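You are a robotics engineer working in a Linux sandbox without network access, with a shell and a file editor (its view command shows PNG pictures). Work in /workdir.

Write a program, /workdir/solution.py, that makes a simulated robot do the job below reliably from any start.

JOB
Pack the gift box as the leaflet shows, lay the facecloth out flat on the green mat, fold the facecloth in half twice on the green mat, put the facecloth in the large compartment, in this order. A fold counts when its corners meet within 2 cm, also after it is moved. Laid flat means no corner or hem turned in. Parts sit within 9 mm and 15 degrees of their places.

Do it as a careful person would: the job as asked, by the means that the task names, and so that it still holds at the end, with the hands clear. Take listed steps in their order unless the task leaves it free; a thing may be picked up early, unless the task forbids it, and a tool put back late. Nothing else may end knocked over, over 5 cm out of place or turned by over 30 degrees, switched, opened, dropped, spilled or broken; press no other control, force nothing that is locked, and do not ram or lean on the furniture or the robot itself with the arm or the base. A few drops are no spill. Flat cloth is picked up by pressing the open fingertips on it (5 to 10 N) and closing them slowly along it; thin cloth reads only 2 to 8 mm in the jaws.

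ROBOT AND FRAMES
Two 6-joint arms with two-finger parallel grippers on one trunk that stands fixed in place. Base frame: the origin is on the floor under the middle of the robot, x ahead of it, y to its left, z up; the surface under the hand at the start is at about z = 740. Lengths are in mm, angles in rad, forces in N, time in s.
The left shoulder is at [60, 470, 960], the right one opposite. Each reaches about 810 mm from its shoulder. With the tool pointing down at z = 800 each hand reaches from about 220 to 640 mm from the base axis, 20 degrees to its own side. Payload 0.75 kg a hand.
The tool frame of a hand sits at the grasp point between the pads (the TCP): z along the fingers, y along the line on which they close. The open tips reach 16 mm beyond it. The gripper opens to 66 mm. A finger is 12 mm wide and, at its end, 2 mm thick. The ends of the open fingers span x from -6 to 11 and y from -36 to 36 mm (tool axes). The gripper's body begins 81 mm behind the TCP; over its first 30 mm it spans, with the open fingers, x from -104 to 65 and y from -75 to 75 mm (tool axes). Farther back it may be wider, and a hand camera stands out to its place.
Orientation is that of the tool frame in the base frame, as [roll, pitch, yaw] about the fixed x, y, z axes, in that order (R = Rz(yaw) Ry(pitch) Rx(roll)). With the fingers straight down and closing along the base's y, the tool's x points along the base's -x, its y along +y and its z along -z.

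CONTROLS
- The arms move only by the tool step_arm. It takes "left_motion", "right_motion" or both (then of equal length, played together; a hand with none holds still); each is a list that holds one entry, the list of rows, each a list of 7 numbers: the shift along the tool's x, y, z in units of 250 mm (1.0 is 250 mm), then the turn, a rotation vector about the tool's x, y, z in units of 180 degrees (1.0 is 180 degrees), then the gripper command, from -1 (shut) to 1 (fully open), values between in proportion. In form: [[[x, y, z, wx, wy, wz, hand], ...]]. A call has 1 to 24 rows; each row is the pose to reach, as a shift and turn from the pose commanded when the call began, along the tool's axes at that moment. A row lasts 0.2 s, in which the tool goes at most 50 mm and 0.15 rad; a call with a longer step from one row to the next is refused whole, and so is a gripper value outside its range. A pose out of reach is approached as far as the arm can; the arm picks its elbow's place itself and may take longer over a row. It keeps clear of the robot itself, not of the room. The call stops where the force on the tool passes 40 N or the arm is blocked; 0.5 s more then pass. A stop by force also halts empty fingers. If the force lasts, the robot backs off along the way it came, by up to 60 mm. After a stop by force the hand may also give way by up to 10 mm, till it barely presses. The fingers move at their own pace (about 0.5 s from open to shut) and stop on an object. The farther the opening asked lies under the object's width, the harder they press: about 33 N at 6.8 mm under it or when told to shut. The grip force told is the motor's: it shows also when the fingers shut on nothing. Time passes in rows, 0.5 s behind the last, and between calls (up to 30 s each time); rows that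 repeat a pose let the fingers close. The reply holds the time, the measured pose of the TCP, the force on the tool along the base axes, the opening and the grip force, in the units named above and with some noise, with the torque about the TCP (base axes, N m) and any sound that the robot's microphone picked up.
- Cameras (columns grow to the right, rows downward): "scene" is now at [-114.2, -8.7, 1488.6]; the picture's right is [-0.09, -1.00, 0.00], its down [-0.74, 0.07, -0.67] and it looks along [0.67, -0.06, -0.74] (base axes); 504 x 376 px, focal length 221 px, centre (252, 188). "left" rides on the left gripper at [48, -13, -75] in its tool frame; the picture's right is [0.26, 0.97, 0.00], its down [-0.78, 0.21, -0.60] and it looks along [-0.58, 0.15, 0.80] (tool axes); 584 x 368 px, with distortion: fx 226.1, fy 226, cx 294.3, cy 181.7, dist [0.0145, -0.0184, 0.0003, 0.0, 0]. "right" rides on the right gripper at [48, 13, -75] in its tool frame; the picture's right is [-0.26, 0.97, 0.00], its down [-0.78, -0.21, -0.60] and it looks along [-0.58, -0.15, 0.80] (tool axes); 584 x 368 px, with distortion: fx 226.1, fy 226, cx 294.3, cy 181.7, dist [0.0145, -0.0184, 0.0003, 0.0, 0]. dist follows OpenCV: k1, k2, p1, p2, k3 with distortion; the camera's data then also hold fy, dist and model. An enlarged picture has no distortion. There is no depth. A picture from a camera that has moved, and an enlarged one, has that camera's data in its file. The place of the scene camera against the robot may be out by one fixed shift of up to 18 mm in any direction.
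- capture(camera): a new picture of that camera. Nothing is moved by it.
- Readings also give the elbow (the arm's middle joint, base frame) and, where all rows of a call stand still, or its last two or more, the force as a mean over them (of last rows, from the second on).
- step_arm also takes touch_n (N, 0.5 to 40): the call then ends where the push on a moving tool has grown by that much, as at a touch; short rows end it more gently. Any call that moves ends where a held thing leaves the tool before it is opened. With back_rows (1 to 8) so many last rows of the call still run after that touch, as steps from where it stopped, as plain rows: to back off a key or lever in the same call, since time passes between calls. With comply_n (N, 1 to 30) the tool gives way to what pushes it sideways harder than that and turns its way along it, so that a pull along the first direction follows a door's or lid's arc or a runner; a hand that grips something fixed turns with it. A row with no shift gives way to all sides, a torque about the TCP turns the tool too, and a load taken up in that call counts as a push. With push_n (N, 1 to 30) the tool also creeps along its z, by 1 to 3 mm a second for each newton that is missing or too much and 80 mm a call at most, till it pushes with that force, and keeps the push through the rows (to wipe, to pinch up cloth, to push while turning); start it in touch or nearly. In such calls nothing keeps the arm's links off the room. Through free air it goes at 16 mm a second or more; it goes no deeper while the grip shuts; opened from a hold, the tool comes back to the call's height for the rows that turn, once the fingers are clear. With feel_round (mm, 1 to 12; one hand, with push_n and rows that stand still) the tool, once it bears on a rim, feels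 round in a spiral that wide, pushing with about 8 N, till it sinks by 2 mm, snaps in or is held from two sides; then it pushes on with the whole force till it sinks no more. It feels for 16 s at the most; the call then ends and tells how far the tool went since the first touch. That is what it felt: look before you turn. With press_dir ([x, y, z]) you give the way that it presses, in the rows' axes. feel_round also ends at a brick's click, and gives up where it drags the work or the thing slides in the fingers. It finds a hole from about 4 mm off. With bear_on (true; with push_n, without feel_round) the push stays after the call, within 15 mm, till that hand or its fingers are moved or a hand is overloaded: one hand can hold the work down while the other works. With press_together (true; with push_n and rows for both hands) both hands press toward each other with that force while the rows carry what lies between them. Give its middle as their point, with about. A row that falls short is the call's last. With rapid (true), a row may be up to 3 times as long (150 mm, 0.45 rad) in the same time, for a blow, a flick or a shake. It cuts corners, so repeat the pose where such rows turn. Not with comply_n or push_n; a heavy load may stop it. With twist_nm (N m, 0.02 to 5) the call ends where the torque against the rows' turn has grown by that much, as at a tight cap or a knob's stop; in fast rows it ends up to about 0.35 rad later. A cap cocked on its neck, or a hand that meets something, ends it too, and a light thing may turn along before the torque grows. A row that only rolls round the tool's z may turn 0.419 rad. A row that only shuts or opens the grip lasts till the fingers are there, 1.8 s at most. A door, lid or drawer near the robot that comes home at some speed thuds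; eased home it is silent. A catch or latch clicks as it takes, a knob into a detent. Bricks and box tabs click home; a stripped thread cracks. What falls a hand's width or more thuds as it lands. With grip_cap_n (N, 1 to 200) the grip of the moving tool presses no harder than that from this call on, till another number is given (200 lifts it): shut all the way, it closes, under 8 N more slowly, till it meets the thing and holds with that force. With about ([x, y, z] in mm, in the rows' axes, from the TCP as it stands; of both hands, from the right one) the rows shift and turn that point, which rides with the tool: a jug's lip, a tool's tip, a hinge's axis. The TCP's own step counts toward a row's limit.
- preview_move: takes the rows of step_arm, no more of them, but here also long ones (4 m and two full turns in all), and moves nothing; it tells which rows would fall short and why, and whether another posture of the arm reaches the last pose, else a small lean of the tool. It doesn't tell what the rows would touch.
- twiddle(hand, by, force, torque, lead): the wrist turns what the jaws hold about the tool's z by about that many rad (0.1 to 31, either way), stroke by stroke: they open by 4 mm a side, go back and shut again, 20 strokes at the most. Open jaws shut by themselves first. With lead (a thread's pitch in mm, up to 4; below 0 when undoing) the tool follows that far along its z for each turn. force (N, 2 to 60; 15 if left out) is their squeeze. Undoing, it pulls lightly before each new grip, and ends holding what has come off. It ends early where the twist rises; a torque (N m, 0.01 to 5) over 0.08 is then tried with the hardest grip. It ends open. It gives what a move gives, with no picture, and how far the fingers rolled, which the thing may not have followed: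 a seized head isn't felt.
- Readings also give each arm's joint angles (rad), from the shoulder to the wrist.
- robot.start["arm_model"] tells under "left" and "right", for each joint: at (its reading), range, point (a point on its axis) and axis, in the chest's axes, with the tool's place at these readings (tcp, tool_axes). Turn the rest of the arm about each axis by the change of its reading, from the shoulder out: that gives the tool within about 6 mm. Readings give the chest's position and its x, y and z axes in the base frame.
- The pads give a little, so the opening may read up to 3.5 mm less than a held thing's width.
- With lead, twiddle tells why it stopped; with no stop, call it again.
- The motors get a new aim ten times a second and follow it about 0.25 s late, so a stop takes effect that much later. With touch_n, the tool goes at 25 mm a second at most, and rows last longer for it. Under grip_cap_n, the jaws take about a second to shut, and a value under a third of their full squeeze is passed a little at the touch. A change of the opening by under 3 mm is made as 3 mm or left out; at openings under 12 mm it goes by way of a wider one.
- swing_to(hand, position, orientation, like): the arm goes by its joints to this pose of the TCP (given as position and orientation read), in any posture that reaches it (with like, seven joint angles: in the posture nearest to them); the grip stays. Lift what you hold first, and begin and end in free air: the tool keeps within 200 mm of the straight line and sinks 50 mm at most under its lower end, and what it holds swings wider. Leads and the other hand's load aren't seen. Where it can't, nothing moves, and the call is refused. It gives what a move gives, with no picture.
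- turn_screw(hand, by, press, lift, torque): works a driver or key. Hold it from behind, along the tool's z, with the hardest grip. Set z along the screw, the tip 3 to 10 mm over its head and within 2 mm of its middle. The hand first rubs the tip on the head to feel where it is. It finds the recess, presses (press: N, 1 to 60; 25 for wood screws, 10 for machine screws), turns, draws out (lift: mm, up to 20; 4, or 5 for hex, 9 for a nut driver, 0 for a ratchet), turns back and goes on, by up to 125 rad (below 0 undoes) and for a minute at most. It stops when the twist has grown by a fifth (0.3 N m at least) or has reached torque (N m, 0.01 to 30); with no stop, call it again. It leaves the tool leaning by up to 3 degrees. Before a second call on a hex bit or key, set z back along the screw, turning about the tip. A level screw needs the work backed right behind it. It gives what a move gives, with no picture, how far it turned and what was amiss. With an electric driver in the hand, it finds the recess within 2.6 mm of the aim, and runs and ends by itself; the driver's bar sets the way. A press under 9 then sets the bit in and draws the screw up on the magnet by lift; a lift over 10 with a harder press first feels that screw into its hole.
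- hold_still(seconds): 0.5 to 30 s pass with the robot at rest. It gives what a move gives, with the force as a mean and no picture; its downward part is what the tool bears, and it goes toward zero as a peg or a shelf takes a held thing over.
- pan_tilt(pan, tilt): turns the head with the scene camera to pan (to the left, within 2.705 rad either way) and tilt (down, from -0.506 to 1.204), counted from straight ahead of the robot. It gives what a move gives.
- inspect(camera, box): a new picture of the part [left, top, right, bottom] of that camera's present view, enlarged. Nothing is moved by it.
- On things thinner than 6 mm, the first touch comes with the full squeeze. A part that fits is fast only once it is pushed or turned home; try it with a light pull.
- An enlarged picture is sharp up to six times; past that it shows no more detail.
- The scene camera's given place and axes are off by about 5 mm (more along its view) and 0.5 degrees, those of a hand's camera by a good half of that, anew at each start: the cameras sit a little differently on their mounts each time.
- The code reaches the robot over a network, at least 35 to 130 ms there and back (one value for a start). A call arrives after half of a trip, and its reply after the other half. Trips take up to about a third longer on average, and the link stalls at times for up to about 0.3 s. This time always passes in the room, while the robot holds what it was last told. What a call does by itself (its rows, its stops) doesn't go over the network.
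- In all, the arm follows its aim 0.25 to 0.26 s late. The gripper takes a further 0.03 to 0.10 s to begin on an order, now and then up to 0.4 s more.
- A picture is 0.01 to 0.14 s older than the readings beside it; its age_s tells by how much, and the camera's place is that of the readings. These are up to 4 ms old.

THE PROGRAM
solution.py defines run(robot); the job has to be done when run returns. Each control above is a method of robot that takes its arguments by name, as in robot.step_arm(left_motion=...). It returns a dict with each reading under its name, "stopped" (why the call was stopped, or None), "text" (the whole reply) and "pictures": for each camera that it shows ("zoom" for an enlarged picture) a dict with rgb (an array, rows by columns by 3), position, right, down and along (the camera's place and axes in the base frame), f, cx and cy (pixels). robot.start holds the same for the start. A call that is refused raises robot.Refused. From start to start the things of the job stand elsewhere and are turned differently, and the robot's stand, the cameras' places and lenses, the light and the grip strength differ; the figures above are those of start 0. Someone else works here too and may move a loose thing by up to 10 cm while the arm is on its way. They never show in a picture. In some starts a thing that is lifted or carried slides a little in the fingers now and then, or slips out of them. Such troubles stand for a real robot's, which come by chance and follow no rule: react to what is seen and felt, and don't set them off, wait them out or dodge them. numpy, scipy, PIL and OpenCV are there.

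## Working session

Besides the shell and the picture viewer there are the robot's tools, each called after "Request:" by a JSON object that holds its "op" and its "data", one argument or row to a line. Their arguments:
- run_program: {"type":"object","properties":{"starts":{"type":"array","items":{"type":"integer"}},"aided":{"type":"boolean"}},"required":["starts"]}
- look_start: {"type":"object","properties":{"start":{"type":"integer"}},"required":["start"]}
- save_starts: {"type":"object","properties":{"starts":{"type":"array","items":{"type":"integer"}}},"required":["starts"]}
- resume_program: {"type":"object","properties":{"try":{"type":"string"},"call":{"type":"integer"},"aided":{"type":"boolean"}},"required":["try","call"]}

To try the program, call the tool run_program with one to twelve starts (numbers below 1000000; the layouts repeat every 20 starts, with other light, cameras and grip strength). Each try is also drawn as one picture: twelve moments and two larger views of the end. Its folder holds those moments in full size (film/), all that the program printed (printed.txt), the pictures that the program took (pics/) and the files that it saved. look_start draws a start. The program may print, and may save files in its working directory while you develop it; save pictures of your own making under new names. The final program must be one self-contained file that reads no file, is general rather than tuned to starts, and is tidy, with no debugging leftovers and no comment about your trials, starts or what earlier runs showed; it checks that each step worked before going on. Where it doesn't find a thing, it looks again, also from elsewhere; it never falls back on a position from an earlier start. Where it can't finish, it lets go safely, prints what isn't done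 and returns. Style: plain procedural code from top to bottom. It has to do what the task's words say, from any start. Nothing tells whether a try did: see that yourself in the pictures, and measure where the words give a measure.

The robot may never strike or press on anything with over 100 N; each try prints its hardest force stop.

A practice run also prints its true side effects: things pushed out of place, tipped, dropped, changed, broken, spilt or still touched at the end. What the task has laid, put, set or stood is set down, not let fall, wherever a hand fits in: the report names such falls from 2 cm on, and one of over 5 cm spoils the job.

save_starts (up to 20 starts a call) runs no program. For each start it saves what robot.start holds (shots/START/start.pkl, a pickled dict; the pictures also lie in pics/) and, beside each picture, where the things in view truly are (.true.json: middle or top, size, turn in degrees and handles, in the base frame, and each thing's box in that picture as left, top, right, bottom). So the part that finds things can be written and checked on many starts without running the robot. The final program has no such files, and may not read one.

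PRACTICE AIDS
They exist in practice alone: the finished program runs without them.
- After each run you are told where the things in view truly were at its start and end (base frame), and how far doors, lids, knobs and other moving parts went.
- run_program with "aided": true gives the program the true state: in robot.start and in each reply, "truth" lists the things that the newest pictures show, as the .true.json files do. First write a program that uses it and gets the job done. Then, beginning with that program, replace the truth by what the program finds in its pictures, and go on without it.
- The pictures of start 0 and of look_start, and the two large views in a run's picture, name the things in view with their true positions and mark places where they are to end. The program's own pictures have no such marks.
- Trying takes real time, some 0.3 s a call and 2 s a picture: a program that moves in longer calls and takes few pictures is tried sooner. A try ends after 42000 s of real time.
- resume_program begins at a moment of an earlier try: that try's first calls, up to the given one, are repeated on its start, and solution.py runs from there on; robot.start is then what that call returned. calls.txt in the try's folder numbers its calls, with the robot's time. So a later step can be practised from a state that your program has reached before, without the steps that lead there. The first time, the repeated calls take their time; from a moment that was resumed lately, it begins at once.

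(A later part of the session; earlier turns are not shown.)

View /workdir/v/a.png

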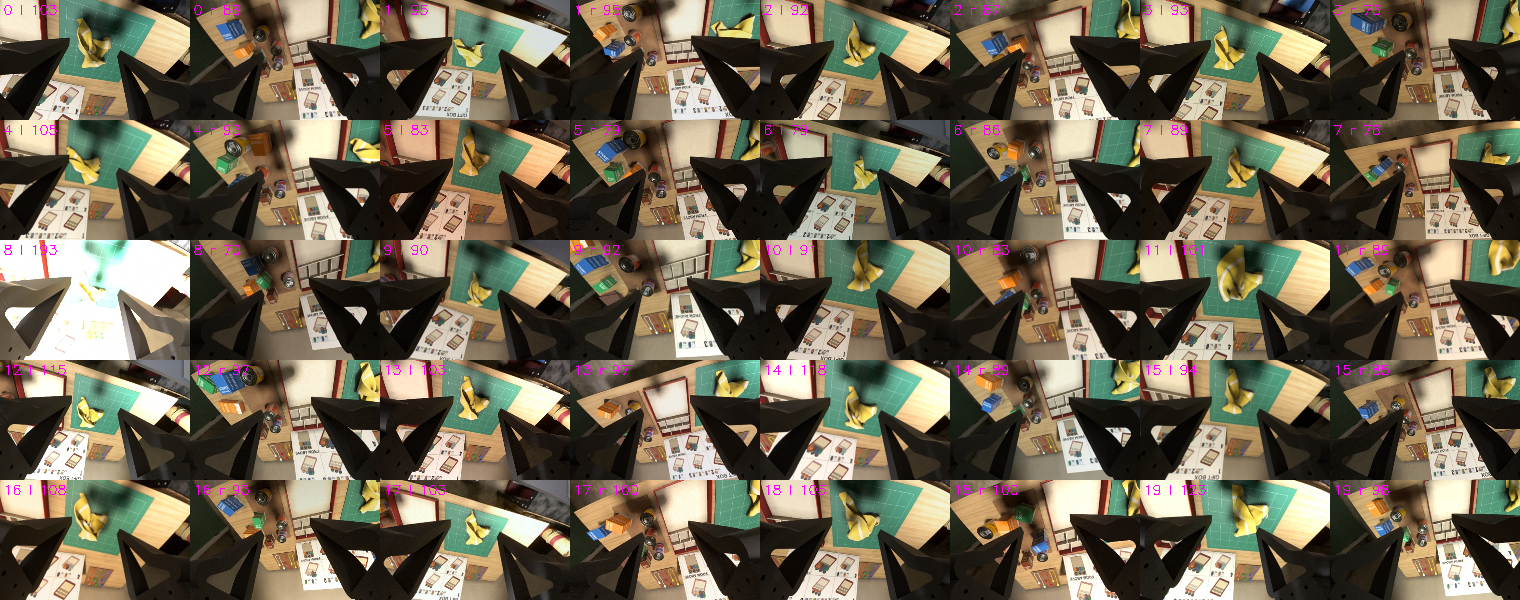

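```bash
cd /workdir; wc -l dev/m*.py dev/harness.py dev/x_common.py
```

```text
   315 dev/m0_core.py
   214 dev/m1_vision.py
   249 dev/m2_calib.py
   305 dev/m3_goodsee.py
   227 dev/m4_goods.py
   235 dev/m5_clothsee.py
   480 dev/m6_cloth.py
    12 dev/mont.py
    76 dev/harness.py
    38 dev/x_common.py
  2151 total
```

```bash
cd /workdir; cat dev/m0_core.py dev/m1_vision.py
```

```text
"""Pack the gift box, then flatten the facecloth, fold it twice and put it in the box.

Lengths are in mm, in a frame in which the table top lies at z = TABLE.  A hand pose is
[x, y, z, yaw, lean_x, lean_y] (degrees): the tool points down, is turned by yaw about the
vertical, and its fingers then lean toward (lean_x, lean_y).
"""
import itertools

import cv2
import numpy as np
from scipy import ndimage
from scipy.spatial.transform import Rotation

TABLE = 740.0
TIP = 16.0                                  # the fingertips reach this far beyond the TCP
FINGER = [(16, (-6, 6), 2), (-20, (-9, 13), 17), (-50, (-13, 20), 34), (-68, (-14, 20), 40)]   # z, x span, thickness
ROW_SHIFT, ROW_TURN = 49.0, 0.145             # the most that one row may do
HANDS = ('left', 'right')
MIRROR = {'left': -1.0, 'right': 1.0}       # sense of the waist and roll joints
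JOINTS = [0, 1, 3, 4, 5, 6]                 # the readings that belong to real joints
PARK = {'left': [250, 480, 1080, 0, 0, 0], 'right': [230, -600, 1080, 0, 0, 0]}
DOWN = np.diag([-1.0, 1.0, -1.0])
UP = np.array([0.0, 0.0, 1.0])

S = {}                                      # the robot, and all that has been measured


# ---------------------------------------------------------------- geometry

def vec(*values):
    return np.array(values, float)


def norm(v):
    return float(np.linalg.norm(v))


def unit(v):
    v = np.asarray(v, float)
    return v / (np.linalg.norm(v, axis=-1, keepdims=True) + 1e-12)


def rot(rotation_vector):
    return cv2.Rodrigues(np.asarray(rotation_vector, float))[0]


def rotvec(matrix):
    return cv2.Rodrigues(np.ascontiguousarray(matrix[:3, :3]))[0].ravel()


def rot_y(angle):
    c, s = np.cos(angle), np.sin(angle)
    return np.array([[c, 0, s], [0, 1, 0], [-s, 0, c]])


def rot_z(angle):
    c, s = np.cos(angle), np.sin(angle)
    return np.array([[c, -s, 0], [s, c, 0], [0, 0, 1]])


def frame(rotation, position):
    matrix = np.eye(4)
    matrix[:3, :3], matrix[:3, 3] = rotation, position
    return matrix


def flat_frame(x, y, z, yaw):
    return frame(rot_z(np.radians(yaw)), (x, y, z))


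def carry(matrix, points):
    return np.asarray(points, float) @ matrix[:3, :3].T + matrix[:3, 3]


def wrap(degrees, period=360.0):
    return (degrees + period / 2) % period - period / 2


def bearing(v):
    return float(np.degrees(np.arctan2(v[1], v[0])))


def heading(degrees):
    return vec(np.cos(np.radians(degrees)), np.sin(np.radians(degrees)), 0)


def pose_at(point, yaw=0.0, lean=0.0, toward=None):
    """A hand pose whose fingers lean toward the bearing `toward` (the yaw, if not given)."""
    return np.r_[point, yaw, lean * heading(yaw if toward is None else toward)[:2]]


def shifted(pose, shift):
    return np.r_[pose[:3] + np.asarray(shift, float), pose[3:]]


def pose_frame(pose):
    lean = rot(np.radians([pose[5], -pose[4], 0]))
    return frame(lean @ rot_z(np.radians(pose[3])) @ DOWN, pose[:3])


def frame_pose(hand, matrix):
    """The hand pose of a tool frame, with the yaw on the branch that the wrist can turn to."""
    fingers = matrix[:3, 2]
    lean = np.degrees(np.arccos(np.clip(-fingers[2], -1, 1))) * unit(fingers[:2])
    yaw = bearing(-(rot(np.radians([lean[1], -lean[0], 0])).T @ matrix[:3, 0]))
    outward = bearing(matrix[:3, 3] - S['shoulder'][hand])
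    return np.r_[matrix[:3, 3], outward + wrap(yaw - outward), lean]


# ---------------------------------------------------------------- the arms

def model_tool(hand, q):
    """The tool frame that the robot itself reckons from the joint angles q."""
    upper, bend, fore, palm = S['links']
    waist = rot_z(MIRROR[hand] * q[0])
    forearm = waist @ rot_y(q[1] + q[2])
    tool = forearm @ rot_z(MIRROR[hand] * q[3]) @ rot_y(q[4]) @ rot_z(MIRROR[hand] * q[5])
    wrist = S['shoulder'][hand] + upper * (waist @ rot_y(q[1] + bend))[:, 2] + fore * forearm[:, 2]
    return frame(tool, wrist + palm * tool[:, 2])


def model_joints(hand, tool):
    """The inverse of model_tool, or None where the arm is too short."""
    upper, bend, fore, palm = S['links']
    wrist = tool[:3, 3] - palm * tool[:3, 2] - S['shoulder'][hand]
    span = norm(wrist)
    if span > upper + fore - 0.5:
        return None
    waist = np.arctan2(wrist[1], wrist[0])
    lift = np.arccos(wrist[2] / span) - np.arccos((upper ** 2 + span ** 2 - fore ** 2) / (2 * upper * span))
    elbow = np.arccos((span ** 2 - upper ** 2 - fore ** 2) / (2 * upper * fore))
    rest = (rot_z(waist) @ rot_y(lift + elbow)).T @ tool[:3, :3]
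    roll, spin = np.arctan2(rest[1, 2], rest[0, 2]), np.arctan2(rest[2, 1], -rest[2, 0])
    side = MIRROR[hand]
    return vec(side * waist, lift - bend, elbow + bend, side * roll, np.arccos(np.clip(rest[2, 2], -1, 1)), side * spin)


def true_tool(hand, q, errors=None):
    """Where the tool truly is, given the arm's calibrated joint offsets and mounting."""
    errors = S['errors'][hand] if errors is None else errors
    return arm_mount(hand, errors) @ model_tool(hand, q + errors[:6])


def arm_mount(hand, errors):
    lean = rot([errors[9], errors[10], 0])
    return frame(lean, S['shoulder'][hand] - lean @ S['shoulder'][hand] + errors[6:9])


def joints_for(hand, pose):
    """The joint readings at which the tool truly stands at this pose, or None."""
    errors = S['errors'][hand]
    q = model_joints(hand, np.linalg.inv(arm_mount(hand, errors)) @ pose_frame(pose))
    return None if q is None else q - errors[:6]


def reachable(hand, pose):
    """Whether the pose keeps the arm short of full stretch, of its joint limits and of a straight wrist."""
    q = joints_for(hand, pose)
    if q is None or abs(pose[3] - bearing(pose[:3] - S['shoulder'][hand])) > 175:
        return False
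    low, high = S['limits'][hand]
    return bool(np.all(q > low + 0.1) and np.all(q < high - 0.035) and q[2] > 0.5 and q[4] > 0.2)


def read_tool(hand):
    roll, pitch, yaw = S['reply'][hand + '_orientation']
    return frame(rot_z(yaw) @ rot_y(pitch) @ rot([roll, 0, 0]), S['reply'][hand + '_position'])


def read_joints(hand):
    q = model_joints(hand, read_tool(hand))
    return np.array(S['reply'][hand + '_joint angles'])[JOINTS] if q is None else q


def tool_now(hand):
    return true_tool(hand, read_joints(hand))


def opening(hand):
    return S['reply'][hand + '_grip_width']


def joint_lead(hand, q):
    """How far the command must run ahead of each soft joint to make up for sag and friction."""
    upper, bend, fore, palm = S['links']
    elbow_arm = (fore * np.sin(q[1] + q[2]) + palm / 2 * np.sin(q[1] + q[2] + q[4])) / 1000
    shoulder_arm = elbow_arm + upper * np.sin(q[1] + bend) / 1000
    sag = vec(0, 2 - 44 * shoulder_arm, -36 * elbow_arm, 0, 0, 0)
    friction = vec(4.5, 1 + 25 * shoulder_arm, 10, 3.5, 3.5, 5.5)
    return (sag + friction * S['sliding'][hand]) / 1000 + S['trim'][hand]


def start_robot(robot):
    model = robot.start['arm_model']
    points, at = np.array(model['left']['point']), model['left']['at']
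    upper = points[3] - points[1]
    S.update(robot=robot, reply=robot.start, scene_error=np.zeros(6))
    S['links'] = (norm(upper), np.arccos(upper[2] / norm(upper)) - at[1],
                  norm(points[5] - points[3]), norm(model['left']['tcp'] - points[5]))
    for key in ('shoulder', 'limits', 'errors', 'trim', 'sliding', 'command', 'unsure', 'aim', 'width', 'camera', 'whole',
                'mat_tint', 'skin', 'body', 'goods'):
        S[key] = {}
    for hand in HANDS:
        S['shoulder'][hand] = np.add(model[hand]['point'][1], robot.start['chest position'])
        S['limits'][hand] = np.array(model[hand]['range'])[JOINTS].T
        S['errors'][hand], S['trim'][hand], S['sliding'][hand] = np.zeros(17), np.zeros(6), np.zeros(6)
        S['command'][hand], S['unsure'][hand], S['width'][hand] = read_tool(hand), True, 66.0
        S['aim'][hand] = frame_pose(hand, tool_now(hand))
        S['camera'][hand] = np.linalg.inv(read_tool(hand)) @ told_camera(robot.start['pictures'][hand])
        S['skin'][hand] = np.concatenate(body_parts(hand))


def pin_command(hand):
    """Rows are relative to the commanded pose, which a stop leaves in doubt: command it outright."""
    q = read_joints(hand)
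    S['trim'][hand] = np.zeros(6)
    tool = model_tool(hand, q + joint_lead(hand, q))
    angles = [np.arctan2(tool[2, 1], tool[2, 2]), -np.arcsin(tool[2, 0]), np.arctan2(tool[1, 0], tool[0, 0])]
    try:
        S['reply'] = S['robot'].swing_to(hand=hand, position=tool[:3, 3].tolist(), orientation=np.array(angles).tolist(),
                                         like=S['reply'][hand + '_joint angles'])
    except S['robot'].Refused:
        return
    S['command'][hand], S['unsure'][hand] = tool, bool(S['reply']['stopped'])


def command_frames(hand, poses):
    """The tool frames to command so that the arm truly passes through these poses."""
    frames, last = [S['command'][hand]], read_joints(hand)
    for pose in poses:
        while (q := joints_for(hand, pose)) is None:
            pose = shifted(pose, 3 * unit(S['shoulder'][hand] - pose[:3]))
        S['sliding'][hand] = np.clip(S['sliding'][hand] + (q - last) / 0.001, -1, 1)
        step = np.linalg.inv(frames[-1]) @ model_tool(hand, q + joint_lead(hand, q))
        share = 1 / max(1, norm(step[:3, 3]) / ROW_SHIFT, norm(rotvec(step)) / ROW_TURN)
        frames.append(frames[-1] @ frame(rot(share * rotvec(step)), share * step[:3, 3]))
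        last = q
    return frames[1:]


def play(paths, widths, **options):
    """One step_arm call through a pose and an opening per row.  True if nothing stopped it."""
    frames = {hand: command_frames(hand, poses) for hand, poses in paths.items()}
    for hand in paths:
        steps = [np.linalg.inv(S['command'][hand]) @ tool for tool in frames[hand]]
        options[hand + '_motion'] = [[[*(step[:3, 3] / 250).tolist(), *(rotvec(step) / np.pi).tolist(), float(width / 33 - 1)]
                                      for step, width in zip(steps, widths[hand])]]
    S['reply'] = S['robot'].step_arm(**options)
    stopped = S['reply']['stopped']
    for hand in paths:
        astray = norm(read_tool(hand)[:3, 3] - frames[hand][-1][:3, 3]) > 60
        S['command'][hand], S['aim'][hand], S['width'][hand] = frames[hand][-1], paths[hand][-1], widths[hand][-1]
        if stopped or astray or 'push_n' in options:
            S['command'][hand], S['aim'][hand] = read_tool(hand), frame_pose(hand, tool_now(hand))
            S['unsure'][hand] = True
    return not stopped


def move(routes, widths=None, step=30.0, turn=6.0, rest=0, **options):
    """Take the hands together along straight legs through their waypoints (one or a list each).

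    `step` and `turn` are the most that a row may do; `widths` are the openings to reach meanwhile.
    """
    routes = {hand: np.atleast_2d(np.array(route, float)) for hand, route in routes.items()}
    for hand in routes:
        if S['unsure'][hand] and S['aim'][hand][2] > TABLE + 190:
            pin_command(hand)
    paths = {hand: [S['aim'][hand]] for hand in routes}
    for leg in range(max(map(len, routes.values()))):
        spans = {hand: route[min(leg, len(route) - 1)] - paths[hand][-1] for hand, route in routes.items()}
        rows = int(np.ceil(max(max(norm(d[:3]) / step, norm(d[3:]) / turn, 0.5) for d in spans.values())))
        for hand, span in spans.items():
            paths[hand] += [paths[hand][-1] + span * (row + 1) / rows for row in range(rows)]
    jaws = {hand: np.linspace(S['width'][hand], (widths or {}).get(hand, S['width'][hand]), len(path)) for hand, path in paths.items()}
    paths = {hand: path[1:] + path[-1:] * rest for hand, path in paths.items()}
    jaws = {hand: [*jaw[1:], *[jaw[-1]] * rest] for hand, jaw in jaws.items()}
    total = len(next(iter(paths.values())))
    for rows in np.array_split(np.arange(total), int(np.ceil(total / 24))):
        part = slice(rows[0], rows[-1] + 1)
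        if not play({h: paths[h][part] for h in paths}, {h: jaws[h][part] for h in paths}, **options):
            return False
    return True


def go(hand, route, width=None, **options):
    return move({hand: route}, None if width is None else {hand: width}, **options)


def settle(*hands, within=1.0, tries=3):
    """Correct hands in free air until they stand within so many mm of their aims."""
    for attempt in range(tries + 1):
        late = []
        for hand in hands:
            gap = np.linalg.inv(tool_now(hand)) @ pose_frame(S['aim'][hand])
            S['trim'][hand] += np.clip(joints_for(hand, S['aim'][hand]) - read_joints(hand), -0.03, 0.03) * abs(S['sliding'][hand])
            if max(norm(gap[:3, 3]), 80 * norm(rotvec(gap))) > within:
                late.append(hand)
        if not late or attempt == tries:
            return
        move({hand: S['aim'][hand] for hand in hands})


def set_jaws(widths, rows=1, **options):
    """Open or shut hands where they stand, over so many rows."""
    paths = {hand: [S['aim'][hand]] * (rows + 1) for hand in widths}
    return play(paths, {hand: [*np.linspace(S['width'][hand], width, rows + 1)[1:], width] for hand, width in widths.items()}, **options)


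def park(*hands):
    """Raise the hands, then take them out of the head camera's view of the table."""
    routes = {}
    for hand in hands:
        lift = max(0, TABLE + 230 - S['aim'][hand][2])
        routes[hand] = [within_reach(hand, shifted(S['aim'][hand], share * lift * UP)) for share in (0.4, 1)] + [PARK[hand]]
    move(routes)


# ---------------------------------------------------------------- pictures

def told_camera(picture):
    u, _, vt = np.linalg.svd(np.stack([picture['right'], picture['down'], picture['along']], axis=1))
    return frame(u @ vt, picture['position'])


def camera_frame(view, errors=None):
    """Where the camera of a view truly was, given the calibrated errors of the head or of its arm."""
    name = view['name']
    if name == 'scene':
        errors = S['scene_error'] if errors is None else errors
        return frame(rot(errors[3:]) @ view['told'][:3, :3], view['told'][:3, 3] + errors[:3])
    errors = S['errors'][name] if errors is None else errors
    return true_tool(name, view['joints'], errors) @ frame(rot(errors[14:]), errors[11:14]) @ S['camera'][name]


def make_view(name, picture):
    view = dict(name=name, rgb=picture['rgb'], told=told_camera(picture), dist=picture.get('dist'),
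                focal=vec(picture['f'], picture.get('fy', picture['f'])), centre=vec(picture['cx'], picture['cy']) - 0.5)
    if name != 'scene':
        view['joints'] = model_joints(name, view['told'] @ np.linalg.inv(S['camera'][name]))
        view['width'] = opening(name)
    view['frame'] = camera_frame(view)
    return view


def look(name):
    S['whole'][name] = make_view(name, S['robot'].capture(camera=name)['pictures'][name])
    return S['whole'][name]


def look_at(points, margin=20.0, name='scene'):
    """An enlarged picture of these points and their surroundings."""
    whole = dict(S['whole'][name])
    if name != 'scene':
        whole['joints'] = read_joints(name)
    whole['frame'] = camera_frame(whole)
    points = np.atleast_2d(points)
    pixels = project(whole, points)
    pad = margin * whole['focal'][0] / norm(points.mean(0) - whole['frame'][:3, 3])
    size = vec(*whole['rgb'].shape[1::-1])
    box = [*np.clip(pixels.min(0) - pad, 0, size - 30), *np.clip(pixels.max(0) + pad, 30, size)]
    return make_view(name, S['robot'].inspect(camera=name, box=[int(round(edge)) for edge in box])['pictures']['zoom'])


def project(view, points, camera=None):
    """Pixel coordinates of points; those behind the camera land far outside the picture."""
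    camera = view['frame'] if camera is None else camera
    local = (np.asarray(points, float) - camera[:3, 3]) @ camera[:3, :3]
    flat = local[..., :2] / np.maximum(local[..., 2:], 1e-3)
    if view['dist'] is not None:
        k1, k2, p1, p2, k3 = view['dist']
        x, y = np.clip(flat[..., 0], -3, 3), np.clip(flat[..., 1], -3, 3)
        r2 = np.minimum(x * x + y * y, 2.8)
        gain = 1 + r2 * (k1 + r2 * (k2 + r2 * k3))
        flat = np.stack([x * gain + 2 * p1 * x * y + p2 * (r2 + 2 * x * x), y * gain + 2 * p2 * x * y + p1 * (r2 + 2 * y * y)], -1)
    return np.clip(flat * view['focal'] + view['centre'], -5000, 5000)


def sight_lines(view, pixels):
    """Unit directions from the camera through these pixels."""
    flat = (np.asarray(pixels, float) - view['centre']) / view['focal']
    if view['dist'] is not None:
        flat = cv2.undistortPoints(flat.reshape(-1, 1, 2), np.eye(3), np.array(view['dist'], float)).reshape(flat.shape)
    return unit(np.concatenate([flat, np.ones_like(flat[..., :1])], -1) @ view['frame'][:3, :3].T)


def on_level(view, pixels, z):
    """Where the sight lines through these pixels meet the level z."""
    eye, lines = view['frame'][:3, 3], sight_lines(view, pixels)
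    return eye + lines * (z - eye[2]) / lines[..., 2:]


def sample(image, pixels):
    """The image at fractional pixels of any array shape; zero outside it."""
    flat = np.asarray(pixels, np.float32).reshape(-1, 2)
    padded = np.zeros((-(-len(flat) // 1024) * 1024, 2), np.float32)
    padded[:len(flat)] = flat
    values = cv2.remap(np.asarray(image, np.float32), padded.reshape(-1, 1024, 2), None, cv2.INTER_LINEAR)
    return values.reshape(len(padded), -1)[:len(flat)].reshape(np.shape(pixels)[:-1] + image.shape[2:])


def in_picture(view, pixels, border=2):
    return np.all((pixels > border) & (pixels < vec(*view['rgb'].shape[1::-1]) - 1 - border), axis=-1)


def level_grid(x_range, y_range, z, pitch):
    """Points of a level grid, indexed [x, y]."""
    x, y = np.meshgrid(np.arange(*x_range, pitch), np.arange(*y_range, pitch), indexing='ij')
    return np.stack([x, y, np.full_like(x, z, dtype=float)], -1)


def blur(image, sigma):
    return cv2.GaussianBlur(np.asarray(image, np.float32), (0, 0), sigma)


def along_segments(segments, pitch):
    """Points along the segments, short of their ends, with the direction at each."""
    points, directions = [], []
    for a, b in np.array(segments, float):
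        count = max(2, int(norm(b - a) / pitch))
        points += [a + (b - a) * (k + 0.5) / count for k in range(count)]
        directions += [unit(b - a)] * count
    return np.array(points), np.array(directions)


def cross_sections(view, image, points, directions, offsets):
    """The image across the model's edges: pixels, normals and one profile per point."""
    pixels = project(view, points)
    along = unit(project(view, points + directions) - pixels)
    normals = along[:, ::-1] * (-1, 1)
    across = pixels[:, None] + normals[:, None] * offsets[:, None]
    return pixels, normals, sum(sample(image, across + k * along[:, None]) for k in (-1.5, 0, 1.5)) / 3


def peaks(response, offsets, weights=1.0):
    """Offset and height of the best inner maximum in each row of the response."""
    inner = (response[:, 1:-1] >= response[:, :-2]) & (response[:, 1:-1] > response[:, 2:])
    best = ((response * weights)[:, 1:-1] * inner).argmax(1) + 1
    rows = np.arange(len(best))
    before, top, after = (response[rows, best + k] for k in (-1, 0, 1))
    fraction = np.clip(0.5 * (before - after) / np.minimum(before - 2 * top + after, -1e-9), -1, 1)
    return offsets[best] + fraction * (offsets[1] - offsets[0]), top * inner[rows, best - 1]


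def finger_points(width):
    """Corner points of the two fingers in the tool frame, at this opening."""
    shape = vec(*[(x, y + width / 2, z) for z, xs, thick in FINGER for x in xs for y in (0, thick)])
    return shape, shape * (1, -1, 1)


def body_parts(hand='right'):
    """Points on a gripper's camera, wrist and body, in the tool frame."""
    camera = carry(S['camera'][hand], np.concatenate([level_grid((-21, 22), (-21, 22), z, 14).reshape(-1, 3) for z in (0, -25)]))
    wrist = np.array([45 * heading(angle) - z * UP for angle in range(0, 360, 30) for z in (130, 160, 190, 220)])
    return camera, wrist, np.concatenate([level_grid((-104, 66), (-75, 76), z, 18.75).reshape(-1, 3) for z in (-81, -111)])


def hull_mask(view, points, grow=0, camera=None):
    mask = np.zeros(view['rgb'].shape[:2], np.uint8)
    outline = cv2.convexHull(np.round(project(view, points, camera) * 8).astype(np.int32))
    cv2.fillConvexPoly(mask, outline, 1, shift=3)
    if grow:
        cv2.polylines(mask, [outline], True, 1, 2 * grow, shift=3)
    return mask > 0


def clear_of_fingers(view, margin=10):
    """The pixels that a hand camera's own fingers leave free."""
    clear = np.ones(view['rgb'].shape[:2], bool)
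    if view['name'] != 'scene':
        for finger in finger_points(view['width']):
            clear &= ~hull_mask(view, finger, margin, camera_mount(view['name']))
    return clear


def log_colour(view, sigma=0.7):
    return np.log(blur(view['rgb'], sigma) + 8)


def greenness(view, sigma=0.7):
    """log(green / red): high on the mat, near zero on wood and cloth, low on the red box."""
    colour = log_colour(view, sigma)
    return colour[..., 1] - colour[..., 0]


def search_places(scorings, centre, reach, yaws, pitch=4.0):
    """Try a model at every place around `centre`; returns scores [yaw, x, y] and the places.

    A scoring is (view, image, model points, weights): the image is summed over the points.
    """
    count = int(reach / pitch)
    scores = np.zeros((len(yaws), 2 * count + 1, 2 * count + 1), np.float32)
    for view, image, points, weights in scorings:
        pad = int(np.hypot(points[:, 0], points[:, 1]).max() / pitch) + 2
        half = (count + pad + 0.5) * pitch
        for z in np.unique(points[:, 2]):
            grid = level_grid(*[(c - half + pitch / 2, c + half) for c in centre[:2]], z, pitch)
            layer, chosen = sample(image, project(view, grid)), points[:, 2] == z
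            for k, yaw in enumerate(yaws):
                cells = np.round(points[chosen] @ rot_z(np.radians(yaw)).T / pitch).astype(int) + pad
                for (i, j, _), weight in zip(cells, weights[chosen]):
                    scores[k] += weight * layer[i:i + 2 * count + 1, j:j + 2 * count + 1]
    offsets = np.arange(-count, count + 1) * pitch
    return scores, (np.asarray(yaws, float), centre[0] + offsets, centre[1] + offsets)


def best_place(scores, axes):
    k, i, j = np.unravel_index(scores.argmax(), scores.shape)
    return vec(axes[1][i], axes[2][j], axes[0][k]), float(scores[k, i, j])


def camera_mount(hand):
    errors = S['errors'][hand]
    return frame(rot(errors[14:]), errors[11:14]) @ S['camera'][hand]


def camera_pose(hand, eye, target, yaw, dip=17.0):
    """The hand pose that puts its camera at `eye`, with the target `dip` degrees off the fingers' line toward their gap."""
    mount, turn = camera_mount(hand)[:3, 3], rot_z(np.radians(yaw)) @ DOWN
    gaze, wanted = turn @ unit(vec(-np.tan(np.radians(dip)), -mount[1] / 91, 1)), unit(target - eye)
    turn = rot(unit(np.cross(gaze, wanted)) * np.arccos(np.clip(gaze @ wanted, -1, 1))) @ turn
    return frame_pose(hand, frame(turn, eye - turn @ mount))


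def free_margin(hand, pose, points):
    """By how many pixels the points would keep off the picture's edge and the open fingers."""
    view = dict(S['whole'][hand], width=66.0)
    if 'room' not in S['whole'][hand]:
        S['whole'][hand]['room'] = ndimage.distance_transform_edt(np.pad(clear_of_fingers(view, 4), 1))[1:-1, 1:-1]
    return float(sample(S['whole'][hand]['room'], project(view, points, pose_frame(pose) @ camera_mount(hand))).min())
```

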